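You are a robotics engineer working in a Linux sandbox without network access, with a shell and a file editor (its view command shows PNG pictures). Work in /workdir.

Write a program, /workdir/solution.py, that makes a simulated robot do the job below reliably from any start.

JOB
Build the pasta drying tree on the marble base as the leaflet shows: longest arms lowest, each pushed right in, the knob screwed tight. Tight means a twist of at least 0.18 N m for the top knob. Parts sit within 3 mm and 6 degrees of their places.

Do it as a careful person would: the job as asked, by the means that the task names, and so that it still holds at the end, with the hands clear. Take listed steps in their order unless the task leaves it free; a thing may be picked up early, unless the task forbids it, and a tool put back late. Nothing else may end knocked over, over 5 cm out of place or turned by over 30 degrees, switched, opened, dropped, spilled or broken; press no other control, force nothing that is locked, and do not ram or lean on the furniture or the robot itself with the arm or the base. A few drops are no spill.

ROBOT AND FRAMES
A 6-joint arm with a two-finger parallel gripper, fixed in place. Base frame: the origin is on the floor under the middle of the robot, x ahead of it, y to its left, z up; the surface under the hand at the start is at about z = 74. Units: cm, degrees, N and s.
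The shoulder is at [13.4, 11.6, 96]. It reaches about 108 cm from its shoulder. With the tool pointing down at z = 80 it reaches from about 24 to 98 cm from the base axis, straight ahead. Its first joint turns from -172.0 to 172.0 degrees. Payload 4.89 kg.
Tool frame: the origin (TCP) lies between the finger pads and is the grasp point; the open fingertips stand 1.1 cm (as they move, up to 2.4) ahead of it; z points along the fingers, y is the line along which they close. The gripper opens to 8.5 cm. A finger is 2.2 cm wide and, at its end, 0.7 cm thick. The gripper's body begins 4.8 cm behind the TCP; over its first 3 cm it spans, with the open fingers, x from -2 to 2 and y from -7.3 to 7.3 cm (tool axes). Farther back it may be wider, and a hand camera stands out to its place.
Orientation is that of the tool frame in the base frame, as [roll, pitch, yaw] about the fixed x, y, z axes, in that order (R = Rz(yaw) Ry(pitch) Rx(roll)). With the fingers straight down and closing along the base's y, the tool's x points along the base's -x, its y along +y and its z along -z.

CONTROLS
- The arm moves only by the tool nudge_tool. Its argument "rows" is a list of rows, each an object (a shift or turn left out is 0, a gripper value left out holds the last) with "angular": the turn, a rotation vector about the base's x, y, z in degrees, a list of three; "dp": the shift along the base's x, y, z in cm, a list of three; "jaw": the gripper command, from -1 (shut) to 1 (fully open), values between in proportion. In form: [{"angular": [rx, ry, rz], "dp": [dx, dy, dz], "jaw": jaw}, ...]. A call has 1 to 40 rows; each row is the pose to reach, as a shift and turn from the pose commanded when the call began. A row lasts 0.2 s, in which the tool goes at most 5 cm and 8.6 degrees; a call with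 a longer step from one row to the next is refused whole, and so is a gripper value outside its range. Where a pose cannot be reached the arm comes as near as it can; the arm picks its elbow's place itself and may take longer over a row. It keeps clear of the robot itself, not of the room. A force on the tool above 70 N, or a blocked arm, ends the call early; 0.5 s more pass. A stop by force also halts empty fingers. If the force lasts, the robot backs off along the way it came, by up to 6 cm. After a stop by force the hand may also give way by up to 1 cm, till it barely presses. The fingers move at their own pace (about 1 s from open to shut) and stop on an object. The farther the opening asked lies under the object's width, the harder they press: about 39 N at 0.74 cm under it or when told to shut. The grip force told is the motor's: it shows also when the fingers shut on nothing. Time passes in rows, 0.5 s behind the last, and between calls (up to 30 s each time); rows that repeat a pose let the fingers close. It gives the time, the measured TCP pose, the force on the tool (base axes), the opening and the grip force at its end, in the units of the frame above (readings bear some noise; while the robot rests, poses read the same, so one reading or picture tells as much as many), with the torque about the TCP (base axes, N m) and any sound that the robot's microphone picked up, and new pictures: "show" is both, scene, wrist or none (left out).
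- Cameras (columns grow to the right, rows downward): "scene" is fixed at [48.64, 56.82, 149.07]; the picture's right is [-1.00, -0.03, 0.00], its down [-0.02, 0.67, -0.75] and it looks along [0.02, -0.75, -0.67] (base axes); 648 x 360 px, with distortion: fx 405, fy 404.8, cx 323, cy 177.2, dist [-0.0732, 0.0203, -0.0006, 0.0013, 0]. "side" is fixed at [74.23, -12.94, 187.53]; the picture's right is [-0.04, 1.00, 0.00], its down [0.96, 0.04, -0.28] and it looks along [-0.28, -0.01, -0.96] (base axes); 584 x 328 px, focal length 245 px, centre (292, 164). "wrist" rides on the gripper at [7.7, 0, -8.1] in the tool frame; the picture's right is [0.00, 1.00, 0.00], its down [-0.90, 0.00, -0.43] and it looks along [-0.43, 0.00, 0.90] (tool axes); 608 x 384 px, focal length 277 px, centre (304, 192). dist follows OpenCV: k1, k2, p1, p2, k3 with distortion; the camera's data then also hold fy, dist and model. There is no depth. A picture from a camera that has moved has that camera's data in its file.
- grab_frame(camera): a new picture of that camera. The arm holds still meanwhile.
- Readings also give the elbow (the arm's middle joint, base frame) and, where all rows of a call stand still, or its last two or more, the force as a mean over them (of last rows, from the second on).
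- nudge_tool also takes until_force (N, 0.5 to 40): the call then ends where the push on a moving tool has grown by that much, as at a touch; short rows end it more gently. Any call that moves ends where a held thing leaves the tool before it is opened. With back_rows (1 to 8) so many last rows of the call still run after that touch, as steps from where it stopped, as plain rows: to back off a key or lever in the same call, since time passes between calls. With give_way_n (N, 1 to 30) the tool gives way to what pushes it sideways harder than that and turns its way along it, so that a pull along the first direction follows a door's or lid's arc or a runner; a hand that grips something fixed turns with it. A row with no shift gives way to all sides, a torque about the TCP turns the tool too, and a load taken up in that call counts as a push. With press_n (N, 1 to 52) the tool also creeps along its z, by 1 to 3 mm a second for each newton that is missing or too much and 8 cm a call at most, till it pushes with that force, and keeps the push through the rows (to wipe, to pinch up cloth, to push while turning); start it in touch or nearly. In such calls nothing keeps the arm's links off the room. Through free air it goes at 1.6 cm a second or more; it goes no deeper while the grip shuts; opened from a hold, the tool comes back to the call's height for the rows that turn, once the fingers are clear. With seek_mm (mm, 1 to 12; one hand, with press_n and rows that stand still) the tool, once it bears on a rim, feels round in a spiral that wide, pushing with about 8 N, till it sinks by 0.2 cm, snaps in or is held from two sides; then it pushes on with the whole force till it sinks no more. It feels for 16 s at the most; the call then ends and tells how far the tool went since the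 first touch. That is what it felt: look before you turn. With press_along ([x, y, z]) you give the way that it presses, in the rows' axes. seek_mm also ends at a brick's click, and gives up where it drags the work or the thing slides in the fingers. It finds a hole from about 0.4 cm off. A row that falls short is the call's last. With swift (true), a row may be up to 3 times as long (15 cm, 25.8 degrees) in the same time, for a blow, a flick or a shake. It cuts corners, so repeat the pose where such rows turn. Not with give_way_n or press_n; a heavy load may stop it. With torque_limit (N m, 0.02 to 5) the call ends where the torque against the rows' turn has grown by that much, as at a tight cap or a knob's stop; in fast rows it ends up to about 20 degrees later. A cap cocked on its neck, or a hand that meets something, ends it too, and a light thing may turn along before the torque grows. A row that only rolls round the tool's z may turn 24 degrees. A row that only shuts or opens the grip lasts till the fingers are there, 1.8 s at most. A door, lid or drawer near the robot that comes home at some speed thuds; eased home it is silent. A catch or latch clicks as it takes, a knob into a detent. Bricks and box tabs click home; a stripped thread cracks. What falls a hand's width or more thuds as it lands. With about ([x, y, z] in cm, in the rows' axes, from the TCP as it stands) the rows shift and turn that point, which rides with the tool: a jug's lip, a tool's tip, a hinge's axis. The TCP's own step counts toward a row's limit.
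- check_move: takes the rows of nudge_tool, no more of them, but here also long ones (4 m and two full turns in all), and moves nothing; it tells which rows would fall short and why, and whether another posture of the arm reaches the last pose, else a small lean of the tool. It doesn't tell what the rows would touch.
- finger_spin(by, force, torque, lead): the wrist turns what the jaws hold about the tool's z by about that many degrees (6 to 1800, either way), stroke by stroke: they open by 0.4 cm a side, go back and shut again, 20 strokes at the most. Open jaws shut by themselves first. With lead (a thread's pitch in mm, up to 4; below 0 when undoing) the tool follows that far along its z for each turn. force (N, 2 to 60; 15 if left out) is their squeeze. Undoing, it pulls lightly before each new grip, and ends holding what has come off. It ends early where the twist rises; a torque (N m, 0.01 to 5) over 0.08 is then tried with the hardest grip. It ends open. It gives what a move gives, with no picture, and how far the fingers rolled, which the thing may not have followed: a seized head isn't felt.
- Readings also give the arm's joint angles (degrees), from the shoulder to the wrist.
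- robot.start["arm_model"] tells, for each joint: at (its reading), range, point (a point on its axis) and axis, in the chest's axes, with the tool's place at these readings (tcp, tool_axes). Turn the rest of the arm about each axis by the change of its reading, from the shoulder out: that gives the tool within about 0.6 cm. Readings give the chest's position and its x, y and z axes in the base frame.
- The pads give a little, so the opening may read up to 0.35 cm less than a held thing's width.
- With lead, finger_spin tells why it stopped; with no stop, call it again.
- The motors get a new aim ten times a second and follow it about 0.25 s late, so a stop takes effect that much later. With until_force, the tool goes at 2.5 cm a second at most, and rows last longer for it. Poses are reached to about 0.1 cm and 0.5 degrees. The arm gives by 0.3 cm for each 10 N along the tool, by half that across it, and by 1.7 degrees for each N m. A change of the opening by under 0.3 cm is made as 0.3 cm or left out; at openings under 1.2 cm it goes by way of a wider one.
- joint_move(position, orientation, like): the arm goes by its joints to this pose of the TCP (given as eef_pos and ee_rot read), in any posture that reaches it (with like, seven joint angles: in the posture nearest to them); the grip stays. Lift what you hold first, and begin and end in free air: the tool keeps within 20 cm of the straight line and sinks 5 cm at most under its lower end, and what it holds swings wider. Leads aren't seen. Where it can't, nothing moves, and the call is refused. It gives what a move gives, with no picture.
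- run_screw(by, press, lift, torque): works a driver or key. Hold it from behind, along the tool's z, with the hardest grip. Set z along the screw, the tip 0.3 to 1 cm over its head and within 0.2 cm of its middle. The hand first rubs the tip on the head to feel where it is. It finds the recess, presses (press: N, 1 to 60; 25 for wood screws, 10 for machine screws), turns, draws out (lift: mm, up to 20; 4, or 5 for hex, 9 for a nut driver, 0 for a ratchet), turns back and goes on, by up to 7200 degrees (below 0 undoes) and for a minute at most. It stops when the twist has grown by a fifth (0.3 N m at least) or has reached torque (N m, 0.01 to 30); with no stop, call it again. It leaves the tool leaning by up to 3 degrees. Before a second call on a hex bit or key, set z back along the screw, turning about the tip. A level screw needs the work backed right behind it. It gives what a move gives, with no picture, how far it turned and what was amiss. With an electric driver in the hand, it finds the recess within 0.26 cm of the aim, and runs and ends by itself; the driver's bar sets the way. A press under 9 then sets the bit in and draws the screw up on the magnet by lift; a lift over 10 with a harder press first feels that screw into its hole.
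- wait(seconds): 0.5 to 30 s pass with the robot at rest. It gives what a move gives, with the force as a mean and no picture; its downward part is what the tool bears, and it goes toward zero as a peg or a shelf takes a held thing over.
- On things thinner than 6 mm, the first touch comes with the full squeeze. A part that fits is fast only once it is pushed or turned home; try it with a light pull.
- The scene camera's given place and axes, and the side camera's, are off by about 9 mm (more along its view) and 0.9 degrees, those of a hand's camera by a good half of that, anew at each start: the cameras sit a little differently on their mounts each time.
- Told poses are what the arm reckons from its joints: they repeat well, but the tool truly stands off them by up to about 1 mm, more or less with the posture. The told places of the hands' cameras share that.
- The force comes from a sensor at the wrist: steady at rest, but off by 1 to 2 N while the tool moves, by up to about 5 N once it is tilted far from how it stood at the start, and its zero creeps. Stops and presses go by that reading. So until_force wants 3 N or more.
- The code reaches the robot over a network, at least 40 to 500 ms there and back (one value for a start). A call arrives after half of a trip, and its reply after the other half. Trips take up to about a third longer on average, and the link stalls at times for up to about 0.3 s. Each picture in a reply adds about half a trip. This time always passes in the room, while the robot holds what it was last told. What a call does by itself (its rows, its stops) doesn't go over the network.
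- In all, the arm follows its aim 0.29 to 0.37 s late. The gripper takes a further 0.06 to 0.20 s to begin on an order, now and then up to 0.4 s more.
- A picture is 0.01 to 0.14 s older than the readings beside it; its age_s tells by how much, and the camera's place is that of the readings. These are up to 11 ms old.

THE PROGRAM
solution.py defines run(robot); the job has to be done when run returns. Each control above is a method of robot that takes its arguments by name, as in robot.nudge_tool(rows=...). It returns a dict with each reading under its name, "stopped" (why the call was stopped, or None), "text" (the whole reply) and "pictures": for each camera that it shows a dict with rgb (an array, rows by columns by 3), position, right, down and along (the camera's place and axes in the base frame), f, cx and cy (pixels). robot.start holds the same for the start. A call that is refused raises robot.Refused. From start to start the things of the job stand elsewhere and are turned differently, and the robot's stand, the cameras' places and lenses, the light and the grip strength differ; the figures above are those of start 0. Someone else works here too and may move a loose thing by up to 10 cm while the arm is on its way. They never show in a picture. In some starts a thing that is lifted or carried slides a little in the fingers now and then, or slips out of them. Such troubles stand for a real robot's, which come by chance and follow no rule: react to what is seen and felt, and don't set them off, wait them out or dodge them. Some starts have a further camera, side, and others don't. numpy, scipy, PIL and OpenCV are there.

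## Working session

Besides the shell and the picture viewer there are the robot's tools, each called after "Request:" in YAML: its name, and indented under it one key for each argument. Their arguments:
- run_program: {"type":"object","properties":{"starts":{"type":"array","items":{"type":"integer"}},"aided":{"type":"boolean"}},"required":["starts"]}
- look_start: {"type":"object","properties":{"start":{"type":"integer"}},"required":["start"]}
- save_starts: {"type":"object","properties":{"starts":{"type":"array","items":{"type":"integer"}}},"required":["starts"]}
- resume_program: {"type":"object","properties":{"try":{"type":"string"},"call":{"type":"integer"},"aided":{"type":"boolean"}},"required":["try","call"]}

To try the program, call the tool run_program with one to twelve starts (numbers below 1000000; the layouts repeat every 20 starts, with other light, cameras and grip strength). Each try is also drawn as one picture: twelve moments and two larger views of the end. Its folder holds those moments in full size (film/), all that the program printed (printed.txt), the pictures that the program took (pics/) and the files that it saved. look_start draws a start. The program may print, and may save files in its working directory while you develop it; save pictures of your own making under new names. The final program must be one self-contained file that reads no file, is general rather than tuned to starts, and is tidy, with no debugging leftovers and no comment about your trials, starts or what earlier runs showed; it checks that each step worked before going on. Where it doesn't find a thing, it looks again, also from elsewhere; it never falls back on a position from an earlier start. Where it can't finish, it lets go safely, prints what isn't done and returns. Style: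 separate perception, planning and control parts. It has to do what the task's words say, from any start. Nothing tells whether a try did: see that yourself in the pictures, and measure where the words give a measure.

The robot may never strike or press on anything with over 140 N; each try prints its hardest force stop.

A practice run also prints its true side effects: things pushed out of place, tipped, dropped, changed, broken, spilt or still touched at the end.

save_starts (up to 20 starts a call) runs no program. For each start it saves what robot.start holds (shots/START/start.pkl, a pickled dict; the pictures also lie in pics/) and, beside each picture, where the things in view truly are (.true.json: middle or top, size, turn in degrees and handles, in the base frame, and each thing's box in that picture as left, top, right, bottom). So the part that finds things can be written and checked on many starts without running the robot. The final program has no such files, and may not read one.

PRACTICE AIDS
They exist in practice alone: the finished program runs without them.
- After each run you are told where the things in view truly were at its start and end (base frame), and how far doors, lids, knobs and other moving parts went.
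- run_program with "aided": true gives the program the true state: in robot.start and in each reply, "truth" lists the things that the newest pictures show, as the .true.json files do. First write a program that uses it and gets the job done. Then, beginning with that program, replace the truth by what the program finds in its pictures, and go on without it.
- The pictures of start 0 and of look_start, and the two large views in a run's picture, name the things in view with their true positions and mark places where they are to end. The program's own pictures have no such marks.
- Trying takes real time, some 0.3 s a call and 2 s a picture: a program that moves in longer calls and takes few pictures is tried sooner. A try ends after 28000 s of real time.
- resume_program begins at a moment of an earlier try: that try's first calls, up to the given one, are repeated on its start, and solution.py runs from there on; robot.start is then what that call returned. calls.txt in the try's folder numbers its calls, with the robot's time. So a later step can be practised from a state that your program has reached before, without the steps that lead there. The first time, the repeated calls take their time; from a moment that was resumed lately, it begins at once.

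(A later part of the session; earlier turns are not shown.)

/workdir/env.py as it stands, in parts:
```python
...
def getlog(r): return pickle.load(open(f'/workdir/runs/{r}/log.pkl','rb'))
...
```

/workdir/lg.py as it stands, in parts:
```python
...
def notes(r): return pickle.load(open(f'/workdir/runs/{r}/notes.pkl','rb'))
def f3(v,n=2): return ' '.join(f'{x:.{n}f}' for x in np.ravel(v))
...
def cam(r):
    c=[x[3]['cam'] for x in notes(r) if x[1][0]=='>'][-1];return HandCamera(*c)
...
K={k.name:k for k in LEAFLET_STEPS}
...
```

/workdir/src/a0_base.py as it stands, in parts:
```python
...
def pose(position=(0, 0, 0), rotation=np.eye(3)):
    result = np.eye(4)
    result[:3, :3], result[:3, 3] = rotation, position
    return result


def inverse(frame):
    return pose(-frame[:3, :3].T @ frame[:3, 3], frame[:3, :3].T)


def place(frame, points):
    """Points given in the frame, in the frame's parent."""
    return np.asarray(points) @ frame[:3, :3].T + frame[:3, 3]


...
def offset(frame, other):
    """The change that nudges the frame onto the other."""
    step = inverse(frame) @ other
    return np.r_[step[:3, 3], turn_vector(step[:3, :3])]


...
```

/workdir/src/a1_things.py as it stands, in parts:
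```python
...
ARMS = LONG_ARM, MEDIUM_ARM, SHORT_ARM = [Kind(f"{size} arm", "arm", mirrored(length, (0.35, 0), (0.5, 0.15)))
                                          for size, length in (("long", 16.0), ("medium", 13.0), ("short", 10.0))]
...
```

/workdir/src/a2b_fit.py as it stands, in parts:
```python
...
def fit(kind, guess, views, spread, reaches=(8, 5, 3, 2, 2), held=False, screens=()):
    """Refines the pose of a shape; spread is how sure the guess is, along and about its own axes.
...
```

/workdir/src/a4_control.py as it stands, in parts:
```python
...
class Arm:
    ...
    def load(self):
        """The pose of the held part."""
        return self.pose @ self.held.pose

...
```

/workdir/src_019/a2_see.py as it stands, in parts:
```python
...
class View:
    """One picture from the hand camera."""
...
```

View /workdir/v/a.png

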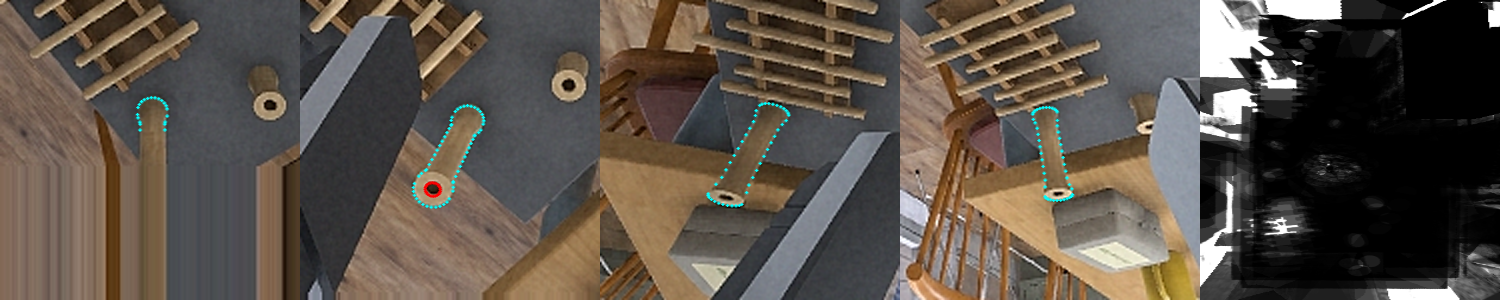

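```bash
cd /workdir && cat > t22.py <<'E'
from lg import *
import glob
def held_cases(pat='runs/02[34]_*'):
    for d in sorted(glob.glob(pat)):
        r=d[5:];L=getlog(r);N=notes(r);hc=cam(r)
        for n in N:
            if n[1]=='fit_held':
                kind=K[n[2][0][0]];V=[View(L[x[1]][2]['pictures']['wrist'],hc,L[x[1]][2]['grip_width']) for x in n[2][0][2]]
                D=[]
                for c in range(n[2][0][2][0][1]-1,n[0]+1):
                    x=L[c][2];T=pose(x['eef_pos'],Rotation.from_euler('xyz',x['ee_rot'],degrees=True).as_matrix())
                    D+=[q for t in x.get('truth',[]) if t['name']==kind.name for q in [place(inverse(T@n[2][0][1]),t['centre'])] if np.linalg.norm(q)<(2 if kind not in ARMS else 6)]
                yield r,n[0],kind,n[2][0][1],n[3],V,np.mean(D,0) if D else np.full(3,np.nan)
if __name__=='__main__':
    out=[]
    for r,c,kind,g,res,V,tr in held_cases(sys.argv[1]):
        if kind in ARMS:
            f=fit(kind,g,V,(0.01,0.1,0.15,0.7,0.05,0.1),(5,3,2,2),held=True);f2=f
        else:
            f=fit(kind,g,V,(.2,.2,.2,.3,.3,6),(5,3,2,2),held=True);f2=fit(kind,g,V,(.2,.2,.01,.3,.3,6),(5,3,2,2),held=True)
        out.append((r,c,kind.name,len(V),offset(g,res),offset(g,f.pose),f.support,offset(g,f2.pose),f2.support,tr,(V[-1].tool@g)))
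    pickle.dump(out,open(sys.argv[2],'wb'))
E
export OMP_NUM_THREADS=1 OPENBLAS_NUM_THREADS=1
(python t22.py 'runs/023_*' v/h23.pkl & python t22.py 'runs/024_*' v/h24.pkl; wait); python - <<'E'
from lg import *
D=pickle.load(open('v/h23.pkl','rb'))+pickle.load(open('v/h24.pkl','rb'))
A=[d for d in D if 'arm' in d[2]]
print(len(A),'arm flank pct',np.percentile([d[6][0] for d in A],[1,5,10,50]),'rim',np.nanpercentile([d[6][1] for d in A],[1,5,10,50]))
for d in A:
    if not np.nanmin(d[6][:2])>.7 or abs(d[5][2])>.1 : print(d[0][-3:],d[1],d[2],d[3],f3(d[5][:5]),'|',f3(d[6][:2]),'res',f3(d[4][:5]),'true',f3(d[9]))
for name in('long sleeve','short sleeve','pale hub','dark hub','knob'):
    B=[d for d in D if d[2]==name and np.linalg.norm(d[5][:3])<.35]
    print(name,len(B),'free',f3(np.mean([d[5][:3] for d in B],0)),'sd',f3(np.std([d[5][:3] for d in B],0)),'fixed',f3(np.mean([d[7][:3] for d in B],0)),'sd',f3(np.std([d[7][:3] for d in B],0)),'true',f3(np.nanmean([d[9] for d in B],0)),f3(np.nanstd([d[9] for d in B],0)), 'err free',f3(np.nanstd([d[5][:3]-d[9] for d in B],0)),'fixed',f3(np.nanstd([d[7][:3]-d[9] for d in B],0)))
for d in D:
    if 'arm' not in d[2] and (d[6][1]<.6 or np.linalg.norm(d[5][:3])>.22 or np.linalg.norm(np.nan_to_num(d[9]))>.22): print(d[0][-3:],d[1],d[2],d[3],f3(d[5][:3]),'|',f3(d[6][1:]),'fix',f3(d[7][:2]),'|',f3(d[8][1:]),'res',f3(d[4][:3]),'true',f3(d[9]))
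E
```

```text
278 arm flank pct [0.041 0.684 0.775 0.891] rim [0.    0.567 0.675 0.964]
200 119 long arm 2 0.00 0.01 0.04 0.03 0.00 | 0.79 0.70 res 0.00 0.01 0.04 0.03 0.00 true -0.01 0.06 0.02
200 195 medium arm 2 0.00 0.01 0.05 -0.11 0.00 | 0.66 0.64 res 0.00 0.01 0.05 -0.11 0.00 true -0.00 -0.02 -0.01
201 195 medium arm 2 0.00 0.00 0.05 0.02 0.00 | 0.87 0.57 res 0.00 0.00 0.00 -0.00 -0.00 true -0.00 -0.01 0.08
201 344 short arm 2 0.00 0.00 -0.04 -0.11 0.00 | 0.95 0.68 res 0.00 0.00 -0.04 -0.11 0.00 true nan nan nan
202 241 medium arm 2 0.00 0.03 0.02 0.05 0.00 | 0.66 0.71 res 0.00 0.03 0.02 0.05 0.00 true -0.03 -0.03 0.04
202 259 medium arm 2 0.00 0.02 0.07 0.11 0.00 | 0.88 0.65 res 0.00 0.02 0.07 0.11 0.00 true 0.03 0.05 0.05
204 151 long arm 2 0.00 0.01 0.01 -0.04 -0.00 | 0.84 0.68 res 0.00 0.01 0.01 -0.04 -0.00 true -0.03 0.01 0.03
204 226 medium arm 2 0.00 0.01 0.02 -0.05 0.00 | 0.78 0.57 res 0.00 0.00 0.00 -0.00 -0.00 true -0.02 -0.04 0.05
204 355 short arm 2 0.00 0.03 0.02 0.12 0.00 | 0.69 0.86 res 0.00 0.03 0.02 0.12 0.00 true nan nan nan
205 117 long arm 2 0.00 0.02 0.12 0.30 0.00 | 0.86 0.73 res 0.00 0.02 0.12 0.30 0.00 true -0.05 -0.01 -0.01
205 231 medium arm 2 -0.00 0.02 -0.03 -0.07 -0.00 | 0.62 0.68 res -0.00 0.02 -0.03 -0.07 -0.00 true -0.14 -0.00 0.05
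206 207 medium arm 2 0.00 -0.02 0.08 -0.23 0.00 | 0.71 0.57 res 0.00 0.00 0.00 -0.00 0.00 true 0.04 0.00 0.02
206 374 short arm 2 0.00 0.01 0.07 0.08 0.00 | 0.79 0.63 res 0.00 0.01 0.07 0.08 0.00 true nan nan nan
207 103 long arm 2 0.00 0.02 0.05 0.07 0.00 | 0.91 0.70 res 0.00 0.02 0.05 0.07 0.00 true -0.00 0.02 0.05
208 221 medium arm 2 0.00 0.01 0.03 -0.02 0.00 | 0.83 0.60 res 0.00 0.00 0.00 0.00 -0.00 true -0.03 0.03 0.04
209 264 medium arm 2 -0.00 0.02 0.03 -0.01 0.00 | 0.87 0.67 res -0.00 0.02 0.03 -0.01 0.00 true -0.03 -0.11 -0.10
210 128 long arm 2 0.00 0.02 0.12 0.05 0.00 | 0.96 0.97 res 0.08 0.01 0.01 0.03 0.59 true -0.00 0.09 -0.00
210 178 long arm 2 -0.00 0.03 -0.04 0.04 -0.00 | 0.83 0.63 res -0.00 0.03 -0.04 0.04 -0.00 true -0.00 0.00 -0.08
210 202 long arm 2 -0.00 0.01 -0.06 -0.04 -0.00 | 0.98 0.54 res 0.00 0.00 0.00 -0.00 -0.00 true -0.05 -0.02 -0.03
210 315 medium arm 2 0.00 0.03 0.00 -0.12 0.00 | 0.01 0.00 res 0.00 0.00 0.00 -0.00 0.00 true -3.47 -0.05 -3.33
210 339 medium arm 2 0.00 0.01 -0.00 -0.04 0.00 | 0.01 0.00 res 0.00 0.00 0.00 -0.00 0.00 true -3.45 -0.08 -3.30
210 376 medium arm 1 -0.00 0.04 0.00 -0.12 -0.00 | 0.05 0.00 res 0.00 0.00 0.00 -0.00 0.00 true -3.34 -0.10 -3.48
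210 380 medium arm 1 -0.00 0.04 0.00 -0.13 -0.00 | 0.05 0.00 res 0.00 0.00 0.00 -0.00 0.00 true -3.26 -0.09 -3.54
210 384 medium arm 1 -0.00 0.02 0.00 -0.08 -0.00 | 0.04 0.00 res 0.00 0.00 0.00 -0.00 0.00 true -3.16 -0.06 -3.65
210 388 medium arm 1 -0.00 0.02 0.00 -0.06 -0.00 | 0.05 0.00 res 0.00 0.00 0.00 -0.00 0.00 true -3.18 -0.06 -3.66
210 392 medium arm 1 -0.00 -0.01 -0.00 0.02 0.00 | 0.04 0.00 res 0.00 0.00 0.00 -0.00 0.00 true -3.03 -0.07 -3.73
210 396 medium arm 1 -0.00 0.00 0.00 -0.01 -0.00 | 0.04 0.00 res 0.00 0.00 0.00 -0.00 0.00 true -3.03 -0.06 -3.72
210 400 medium arm 1 -0.00 0.01 0.00 -0.02 -0.00 | 0.05 0.00 res 0.00 0.00 0.00 -0.00 0.00 true -2.97 -0.00 -3.80
210 404 medium arm 1 -0.00 0.03 0.00 -0.10 -0.00 | 0.04 0.00 res 0.00 0.00 0.00 -0.00 0.00 true -2.75 -0.03 -3.93
211 146 long arm 2 0.00 -0.01 -0.01 -0.21 -0.00 | 0.99 0.50 res 0.00 0.00 0.00 -0.00 -0.00 true 0.00 -0.01 -0.04
213 158 long arm 2 0.00 -0.01 0.06 -0.09 0.00 | 0.99 0.64 res 0.00 -0.01 0.06 -0.09 0.00 true 0.02 0.01 0.01
213 232 medium arm 2 0.00 -0.01 0.01 -0.14 0.00 | 0.82 0.70 res 0.00 -0.01 0.01 -0.14 0.00 true -0.04 -0.01 -0.06
213 380 short arm 2 0.00 -0.00 -0.01 0.04 0.00 | 0.83 0.67 res 0.00 -0.00 -0.01 0.04 0.00 true nan nan nan
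214 231 medium arm 2 0.00 -0.01 0.03 0.19 0.00 | 0.85 0.69 res 0.00 -0.01 0.03 0.19 0.00 true 0.02 0.01 -0.03
215 137 long arm 2 0.00 0.05 0.03 0.14 0.00 | 0.81 0.64 res 0.00 0.05 0.03 0.14 0.00 true -0.03 -0.10 0.11
215 240 medium arm 2 0.00 0.05 0.04 -0.02 0.00 | 0.88 0.70 res 0.00 0.05 0.04 -0.02 0.00 true -0.01 -0.06 -0.07
215 274 medium arm 2 0.00 0.05 0.10 0.03 0.00 | 0.81 0.77 res 0.00 0.05 0.10 0.03 0.00 true 0.02 0.10 0.03
216 201 long arm 2 0.00 -0.00 -0.01 -0.23 0.00 | 0.94 0.70 res 0.00 -0.00 -0.01 -0.23 0.00 true 0.01 0.01 -0.08
217 157 long arm 2 -0.00 0.03 0.03 -0.00 0.00 | 0.98 0.63 res -0.00 0.03 0.03 -0.00 0.00 true -0.02 0.02 0.02
218 137 long arm 2 0.00 0.02 0.05 0.02 0.00 | 0.84 0.68 res 0.00 0.02 0.05 0.02 0.00 true 0.00 -0.01 0.04
218 212 medium arm 2 0.00 0.03 0.07 0.19 0.00 | 0.75 0.64 res 0.00 0.03 0.07 0.19 0.00 true -0.00 -0.01 0.06
222 149 long arm 2 0.00 0.03 -0.00 0.12 -0.00 | 0.71 0.64 res 0.00 0.03 -0.00 0.12 -0.00 true -0.02 -0.05 -0.00
222 167 long arm 2 0.00 0.02 0.11 0.17 0.00 | 1.00 1.00 res 0.00 0.02 0.11 0.17 0.00 true -0.05 0.06 0.01
222 244 medium arm 2 0.00 0.03 0.00 0.10 0.00 | 0.65 0.96 res 0.00 0.03 0.00 0.10 0.00 true 0.04 0.05 -0.10
225 202 long arm 2 0.00 0.02 0.05 0.08 0.00 | 0.98 0.50 res 0.00 0.00 0.00 0.00 -0.00 true 0.01 0.05 0.04
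long sleeve 22 free 0.03 -0.01 -0.06 sd 0.05 0.03 0.08 fixed 0.00 -0.01 -0.00 sd 0.08 0.03 0.00 true -0.03 0.02 -0.07 0.09 0.03 0.24 err free 0.05 0.04 0.25 fixed 0.05 0.04 0.24
short sleeve 47 free 0.06 -0.01 -0.06 sd 0.05 0.02 0.07 fixed 0.05 -0.01 -0.00 sd 0.06 0.02 0.00 true 0.06 0.00 -0.01 0.09 0.04 0.04 err free 0.07 0.04 0.07 fixed 0.07 0.04 0.04
pale hub 48 free 0.02 0.00 -0.06 sd 0.03 0.05 0.06 fixed 0.02 -0.00 -0.00 sd 0.03 0.05 0.00 true -0.00 0.01 0.01 0.06 0.07 0.05 err free 0.05 0.05 0.05 fixed 0.05 0.04 0.05
dark hub 24 free 0.02 -0.00 -0.04 sd 0.04 0.05 0.08 fixed 0.02 -0.01 -0.00 sd 0.04 0.05 0.00 true -0.01 0.01 0.01 0.11 0.05 0.08 err free 0.09 0.06 0.12 fixed 0.10 0.05 0.08
knob 28 free 0.01 -0.01 0.01 sd 0.04 0.02 0.12 fixed -0.02 -0.01 0.00 sd 0.04 0.02 0.00 true nan nan nan nan nan nan err free nan nan nan fixed nan nan nan
200 43 long sleeve 2 -0.03 -0.01 -0.01 | 0.52 0.50 fix -0.04 -0.01 | 0.53 0.50 res -0.03 -0.01 -0.01 true -0.14 0.05 -0.12
204 389 knob 2 0.04 -0.01 0.05 | 0.55 nan fix -0.00 -0.01 | 0.55 nan res 0.04 -0.01 0.05 true nan nan nan
205 55 long sleeve 2 -0.06 0.09 0.03 | 0.06 0.00 fix -0.06 0.09 | 0.07 0.00 res -0.11 -0.02 -1.20 true -0.19 -0.01 -1.11
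206 40 knob 1 0.02 0.03 -0.23 | 0.88 nan fix 0.05 0.05 | 0.78 nan res 0.02 0.03 -0.23 true nan nan nan
206 390 knob 2 -0.07 -0.01 -0.02 | 0.47 nan fix -0.06 -0.01 | 0.47 nan res -0.07 -0.01 -0.02 true nan nan nan
208 405 knob 2 0.05 -0.03 0.11 | 0.42 nan fix -0.02 -0.02 | 0.44 nan res -0.05 -0.02 -0.05 true nan nan nan
209 56 long sleeve 2 -0.11 -0.03 -0.23 | 0.85 1.00 fix -0.26 -0.03 | 0.74 1.00 res -0.11 -0.03 -0.23 true -0.26 0.07 -0.17
209 300 pale hub 2 -0.03 -0.28 -0.12 | 0.61 0.61 fix -0.03 -0.31 | 0.58 0.61 res -0.03 -0.28 -0.12 true -0.22 -0.42 -0.13
211 55 short sleeve 1 0.25 -0.01 0.20 | 0.59 0.50 fix 0.30 -0.02 | 0.59 0.79 res 0.27 -0.02 -0.08 true 0.31 0.03 0.02
211 458 knob 2 0.02 0.01 0.03 | 0.47 nan fix -0.01 0.01 | 0.50 nan res 0.02 0.01 0.03 true nan nan nan
212 41 pale hub 1 0.04 -0.02 -0.31 | 1.00 1.00 fix -0.02 -0.02 | 1.00 1.00 res 0.04 -0.02 -0.31 true 0.07 0.04 -0.19
212 205 dark hub 2 0.10 -0.01 -0.22 | 0.61 0.94 fix 0.04 -0.00 | 0.58 0.95 res 0.10 -0.01 -0.22 true 0.16 0.03 -0.07
213 73 long sleeve 2 -0.04 0.00 -0.24 | 0.55 0.40 fix -0.10 -0.00 | 0.55 0.27 res -0.11 -0.00 -0.22 true -0.16 0.06 -0.19
215 77 long sleeve 2 0.02 -0.05 -0.26 | 0.82 1.00 fix -0.13 -0.05 | 0.69 0.56 res 0.02 -0.05 -0.26 true -0.03 0.02 -0.26
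215 195 short sleeve 2 0.11 -0.01 0.06 | 0.12 0.12 fix 0.13 -0.03 | 0.13 0.15 res 0.00 0.00 0.00 true 0.44 0.03 -0.08
215 454 knob 2 0.12 -0.02 0.23 | 0.52 nan fix -0.01 -0.04 | 0.51 nan res 0.12 -0.02 0.23 true nan nan nan
217 394 knob 2 0.03 -0.02 0.05 | 0.55 nan fix -0.01 -0.02 | 0.56 nan res 0.03 -0.02 0.05 true nan nan nan
219 394 knob 2 -0.04 0.02 0.04 | 0.38 nan fix -0.07 0.02 | 0.38 nan res 0.00 0.00 0.00 true nan nan nan
222 55 dark hub 1 -0.11 -0.02 -0.24 | 0.99 1.00 fix -0.11 -0.02 | 0.62 1.00 res -0.11 -0.02 -0.24 true -0.04 -0.06 -0.18
222 184 short sleeve 2 -0.00 -0.02 0.03 | 0.53 0.73 fix 0.01 -0.02 | 0.52 0.73 res -0.00 -0.02 0.03 true -0.09 0.08 0.07
222 204 dark hub 2 -0.03 -0.23 0.22 | 0.19 0.48 fix 0.02 -0.21 | 0.14 0.49 res -0.34 -0.16 -0.31 true -0.43 -0.05 -0.27
225 442 knob 2 0.04 -0.03 0.09 | 0.58 nan fix -0.02 -0.03 | 0.61 nan res 0.04 -0.03 0.09 true nan nan nan<stdin>:9: RuntimeWarning: Mean of empty slice
numpy/lib/_nanfunctions_impl.py:2015: RuntimeWarning: Degrees of freedom <= 0 for slice.
  var = nanvar(a, axis=axis, dtype=dtype, out=out, ddof=ddof,
```

```bash
cd /workdir && wc -l src/*.py && cat mk.sh && cat src/a0_base.py src/a1_things.py
```

```text
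  122 src/a0_base.py
  117 src/a1_things.py
  105 src/a2_see.py
  252 src/a2b_fit.py
   57 src/a2bb_rod.py
  214 src/a2c_find.py
  166 src/a3_plan.py
  332 src/a3b_grasp.py
  156 src/a4_control.py
  491 src/a5_job.py
 2012 total
#!/bin/bash
cd /workdir; if [ "$1" = final ]; then cat src/a*.py > solution.py; else cat src/a*.py dev/rec.py "$@" > solution.py; fi; python -m pyflakes solution.py 2>/dev/null; python -c "import ast;ast.parse(open('solution.py').read())"
"""Builds the pasta drying tree on its marble base.

The hand camera surveys the table. Then, in the leaflet's order, each part is looked at again,
gripped, measured in the hand against the rod or its socket, and put in under a force limit.
Sections: geometry, things, perception, planning, control, job. Units: cm, degrees, N.
"""
from collections import namedtuple
from contextlib import suppress
from dataclasses import dataclass
from functools import cached_property
from itertools import islice, product

import cv2
import numpy as np
from scipy.optimize import least_squares
from scipy.spatial.transform import Rotation


class Trouble(Exception):
    """A step did not work."""


class Slipped(Trouble):
    """The hand has lost its part."""


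# ======================================================================================
# Geometry. A pose is a 4 x 4 matrix.
# ======================================================================================

UP = np.array([0.0, 0.0, 1.0])


def unit(v):
    return np.asarray(v, float) / np.linalg.norm(v, axis=-1, keepdims=True)


def dot(a, b):
    return np.sum(a * b, -1)


def heading(degrees):
    """The level unit vector with this azimuth."""
    a = np.radians(degrees)
    return np.stack([np.cos(a), np.sin(a), np.zeros_like(a)], -1)


def azimuth(v):
    return np.degrees(np.arctan2(v[1], v[0]))


def wrap(angle, period=360.0):
    return (angle + period / 2) % period - period / 2


def turn(*vector):
    """The rotation matrix of a rotation vector."""
    return Rotation.from_rotvec(vector, degrees=True).as_matrix()


def turn_vector(matrix):
    return Rotation.from_matrix(matrix).as_rotvec(degrees=True)


def pose(position=(0, 0, 0), rotation=np.eye(3)):
    result = np.eye(4)
    result[:3, :3], result[:3, 3] = rotation, position
    return result


def inverse(frame):
    return pose(-frame[:3, :3].T @ frame[:3, 3], frame[:3, :3].T)


def place(frame, points):
    """Points given in the frame, in the frame's parent."""
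    return np.asarray(points) @ frame[:3, :3].T + frame[:3, 3]


def shifted(frame, shift):
    return pose(frame[:3, 3] + shift, frame[:3, :3])


def backed(frame, distance):
    """The frame drawn back along its own z."""
    return frame @ pose(-distance * UP)


def nudged(frame, change):
    """The frame shifted by change[:3] and turned by change[3:], both in its own axes."""
    return frame @ pose(change[:3], turn(*change[3:]))


def offset(frame, other):
    """The change that nudges the frame onto the other."""
    step = inverse(frame) @ other
    return np.r_[step[:3, 3], turn_vector(step[:3, :3])]


def upright(position, yaw=0.0):
    return pose(position, turn(0, 0, yaw))


def lying(position, yaw):
    """A frame whose z is level at this azimuth and whose x points up."""
    return pose(position, np.c_[UP, np.cross(heading(yaw), UP), heading(yaw)])


def levelled(frame, height):
    """The frame moved to this height, with its z swung level."""
    swing = np.degrees(np.arcsin(frame[2, 2])) * unit(np.cross(UP, frame[:3, 2]))
    return pose((*frame[:2, 3], height), turn(*swing) @ frame[:3, :3])


def leaning(yaw, tilt):
    """Tool axes with the camera side toward yaw and the fingers tilted that way from straight down."""
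    return turn(0, 0, yaw) @ np.diag([1.0, -1.0, -1.0]) @ turn(0, tilt, 0)


def box_corners(*spans):
    return np.array(list(product(*spans)), float)


# ======================================================================================
# Things: the robot's hand and the parts of the kit.
# ======================================================================================

TABLE, TABLE_DEPTH, TABLE_WIDTH = 74.0, 55.0, 120.0
WIDEST = 8.53
CAMERA_MOUNT = pose([7.69, 0.0, -8.11], turn(0, -25.5, 0) @ turn(0, 0, 90))


def fingertip(opening):
    """How far the fingertips stand ahead of the TCP."""
    return 1.1 + np.sqrt(5.7 ** 2 - (opening / 2 - 0.6) ** 2) - 4.37


@dataclass(frozen=True, eq=False)
class Kind:
    """A turned shape about the z axis, with its origin in its middle."""
    name: str
    family: str
    profile: np.ndarray  # (radius, z) from bottom to top
    dark: bool = False

    @property
    def length(self):
        return 2 * self.profile[-1, 1]

    @property
    def radius(self):
        return self.profile[:, 0].max()

    @property
    def sockets(self):
        """The azimuths of a hub's sockets; the faces of its square bore lie at 0, 90, ..."""
        return [yaw + 45 * self.dark for yaw in range(0, 360, 90) if self.family == "hub"]


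def mirrored(length, *end):
    """The profile of a shape with two like ends, each given as (radius, distance from the end)."""
    half = np.array(end) - (0, length / 2)
    return np.r_[half, half[::-1] * (1, -1)]


SLEEVE_END = (1.5, 0), (1.5, 0.5), (1.2, 1.4)
LONG_SLEEVE = Kind("long sleeve", "sleeve", mirrored(10.0, *SLEEVE_END))
SHORT_SLEEVE = Kind("short sleeve", "sleeve", mirrored(3.6, *SLEEVE_END))
PALE_HUB = Kind("pale hub", "hub", mirrored(2.4, (2.65, 0), (2.8, 0.15)))
DARK_HUB = Kind("dark hub", "hub", PALE_HUB.profile, dark=True)
ARMS = LONG_ARM, MEDIUM_ARM, SHORT_ARM = [Kind(f"{size} arm", "arm", mirrored(length, (0.35, 0), (0.5, 0.15)))
                                          for size, length in (("long", 16.0), ("medium", 13.0), ("short", 10.0))]
KNOB = Kind("knob", "knob", np.array([(1.15, -2.02), (1.15, -0.57), (1.7, 0.03), (1.7, 0.93), (1.18, 1.53),
                                      (0.05, 2.02)]), dark=True)
STUD = Kind("stud", "base", np.array([(0.3, -0.69), (0.3, 0.5), (0.25, 0.62), (0.15, 0.69)]))
MARBLE = Kind("marble base", "base", mirrored(2.4, (8.3, 0), (8.5, 0.2)))

LEAFLET_STEPS = ([LONG_SLEEVE, PALE_HUB] + [LONG_ARM] * 4 + [SHORT_SLEEVE, DARK_HUB] + [MEDIUM_ARM] * 4
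                 + [SHORT_SLEEVE, PALE_HUB] + [SHORT_ARM] * 4 + [KNOB])

SQUARE_BORE, ROUND_BORE, SOCKET_WIDTH, SOCKET_DEPTH = 0.86, 1.2, 1.05, 2.0
DROOP = 3.0  # of an arm in its socket
ROD_WIDTH, THREAD_PITCH = 0.8, 1.0  # the pitch in mm
ROD_SHOULDER = 25.5  # above the middle of the marble
RACK_HEIGHT = 2.09  # of an arm's axis above the table
LEAFLET_WIDTH, LEAFLET_HEIGHT, LEAFLET_DEPTH = 42.0, 26.7, 13.0


@dataclass
class Solid:
    """A box (three half sizes) or a cylinder along z (radius and half length)."""
    frame: np.ndarray
    half: tuple

    def distance(self, points):
        local = np.abs((points - self.frame[:3, 3]) @ self.frame[:3, :3])
        if len(self.half) == 2:
            local = np.stack([np.hypot(local[..., 0], local[..., 1]), local[..., 2]], -1)
        over = local - self.half
        return np.linalg.norm(np.maximum(over, 0), axis=-1) + np.minimum(over.max(-1), 0)

    def hides(self, points, eye):
        """Which points lie in or behind the solid, as seen from the eye."""
        start, way = place(inverse(self.frame), eye), (points - eye) @ self.frame[:3, :3] + 1e-9
        half = np.array(self.half)[[-len(self.half), 1 if len(self.half) == 3 else 0, -1]]
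        one, other = (half - start) / way, (-half - start) / way
        enters, leaves = np.minimum(one, other).max(-1), np.maximum(one, other).min(-1)
        if len(self.half) == 2:
            square = dot(way[..., :2], way[..., :2])
            middle = -(way[..., :2] @ start[:2]) / square
            root = np.sqrt(np.maximum(middle ** 2 - (start[:2] @ start[:2] - half[0] ** 2) / square, 0))
            enters, leaves = np.maximum(enters, middle - root), np.minimum(leaves, middle + root)
        return np.maximum(enters, 0) < np.minimum(leaves, 1)


@dataclass(eq=False)
class Part:
    kind: Kind
    pose: np.ndarray

    @property
    def centre(self):
        return self.pose[:3, 3]

    @property
    def stands(self):
        return abs(self.pose[2, 2]) > 0.9

    def solid(self, margin=0.0):
        return Solid(self.pose, (self.kind.radius + margin, self.kind.length / 2 + margin))


def leaflet_solids(frame, margin):
    """The leaning sheet and the prop behind it; the frame lies mid on its lower edge, x toward the prop."""
    lean = np.degrees(np.arctan2(LEAFLET_DEPTH, LEAFLET_HEIGHT))
    sheet = frame @ pose([LEAFLET_DEPTH / 2, 0, LEAFLET_HEIGHT / 2], turn(0, lean, 0))
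    half = np.array([0.2, LEAFLET_WIDTH / 2, np.hypot(LEAFLET_DEPTH, LEAFLET_HEIGHT) / 2])
    return [Solid(sheet, half + margin), Solid(sheet @ pose([6, 0, -3]), half + (6, 0, -3) + margin),
            Solid(frame @ pose([10, 0, 0]), half * (0, 1, 0) + (10, 0, 0.5) + margin)]
```

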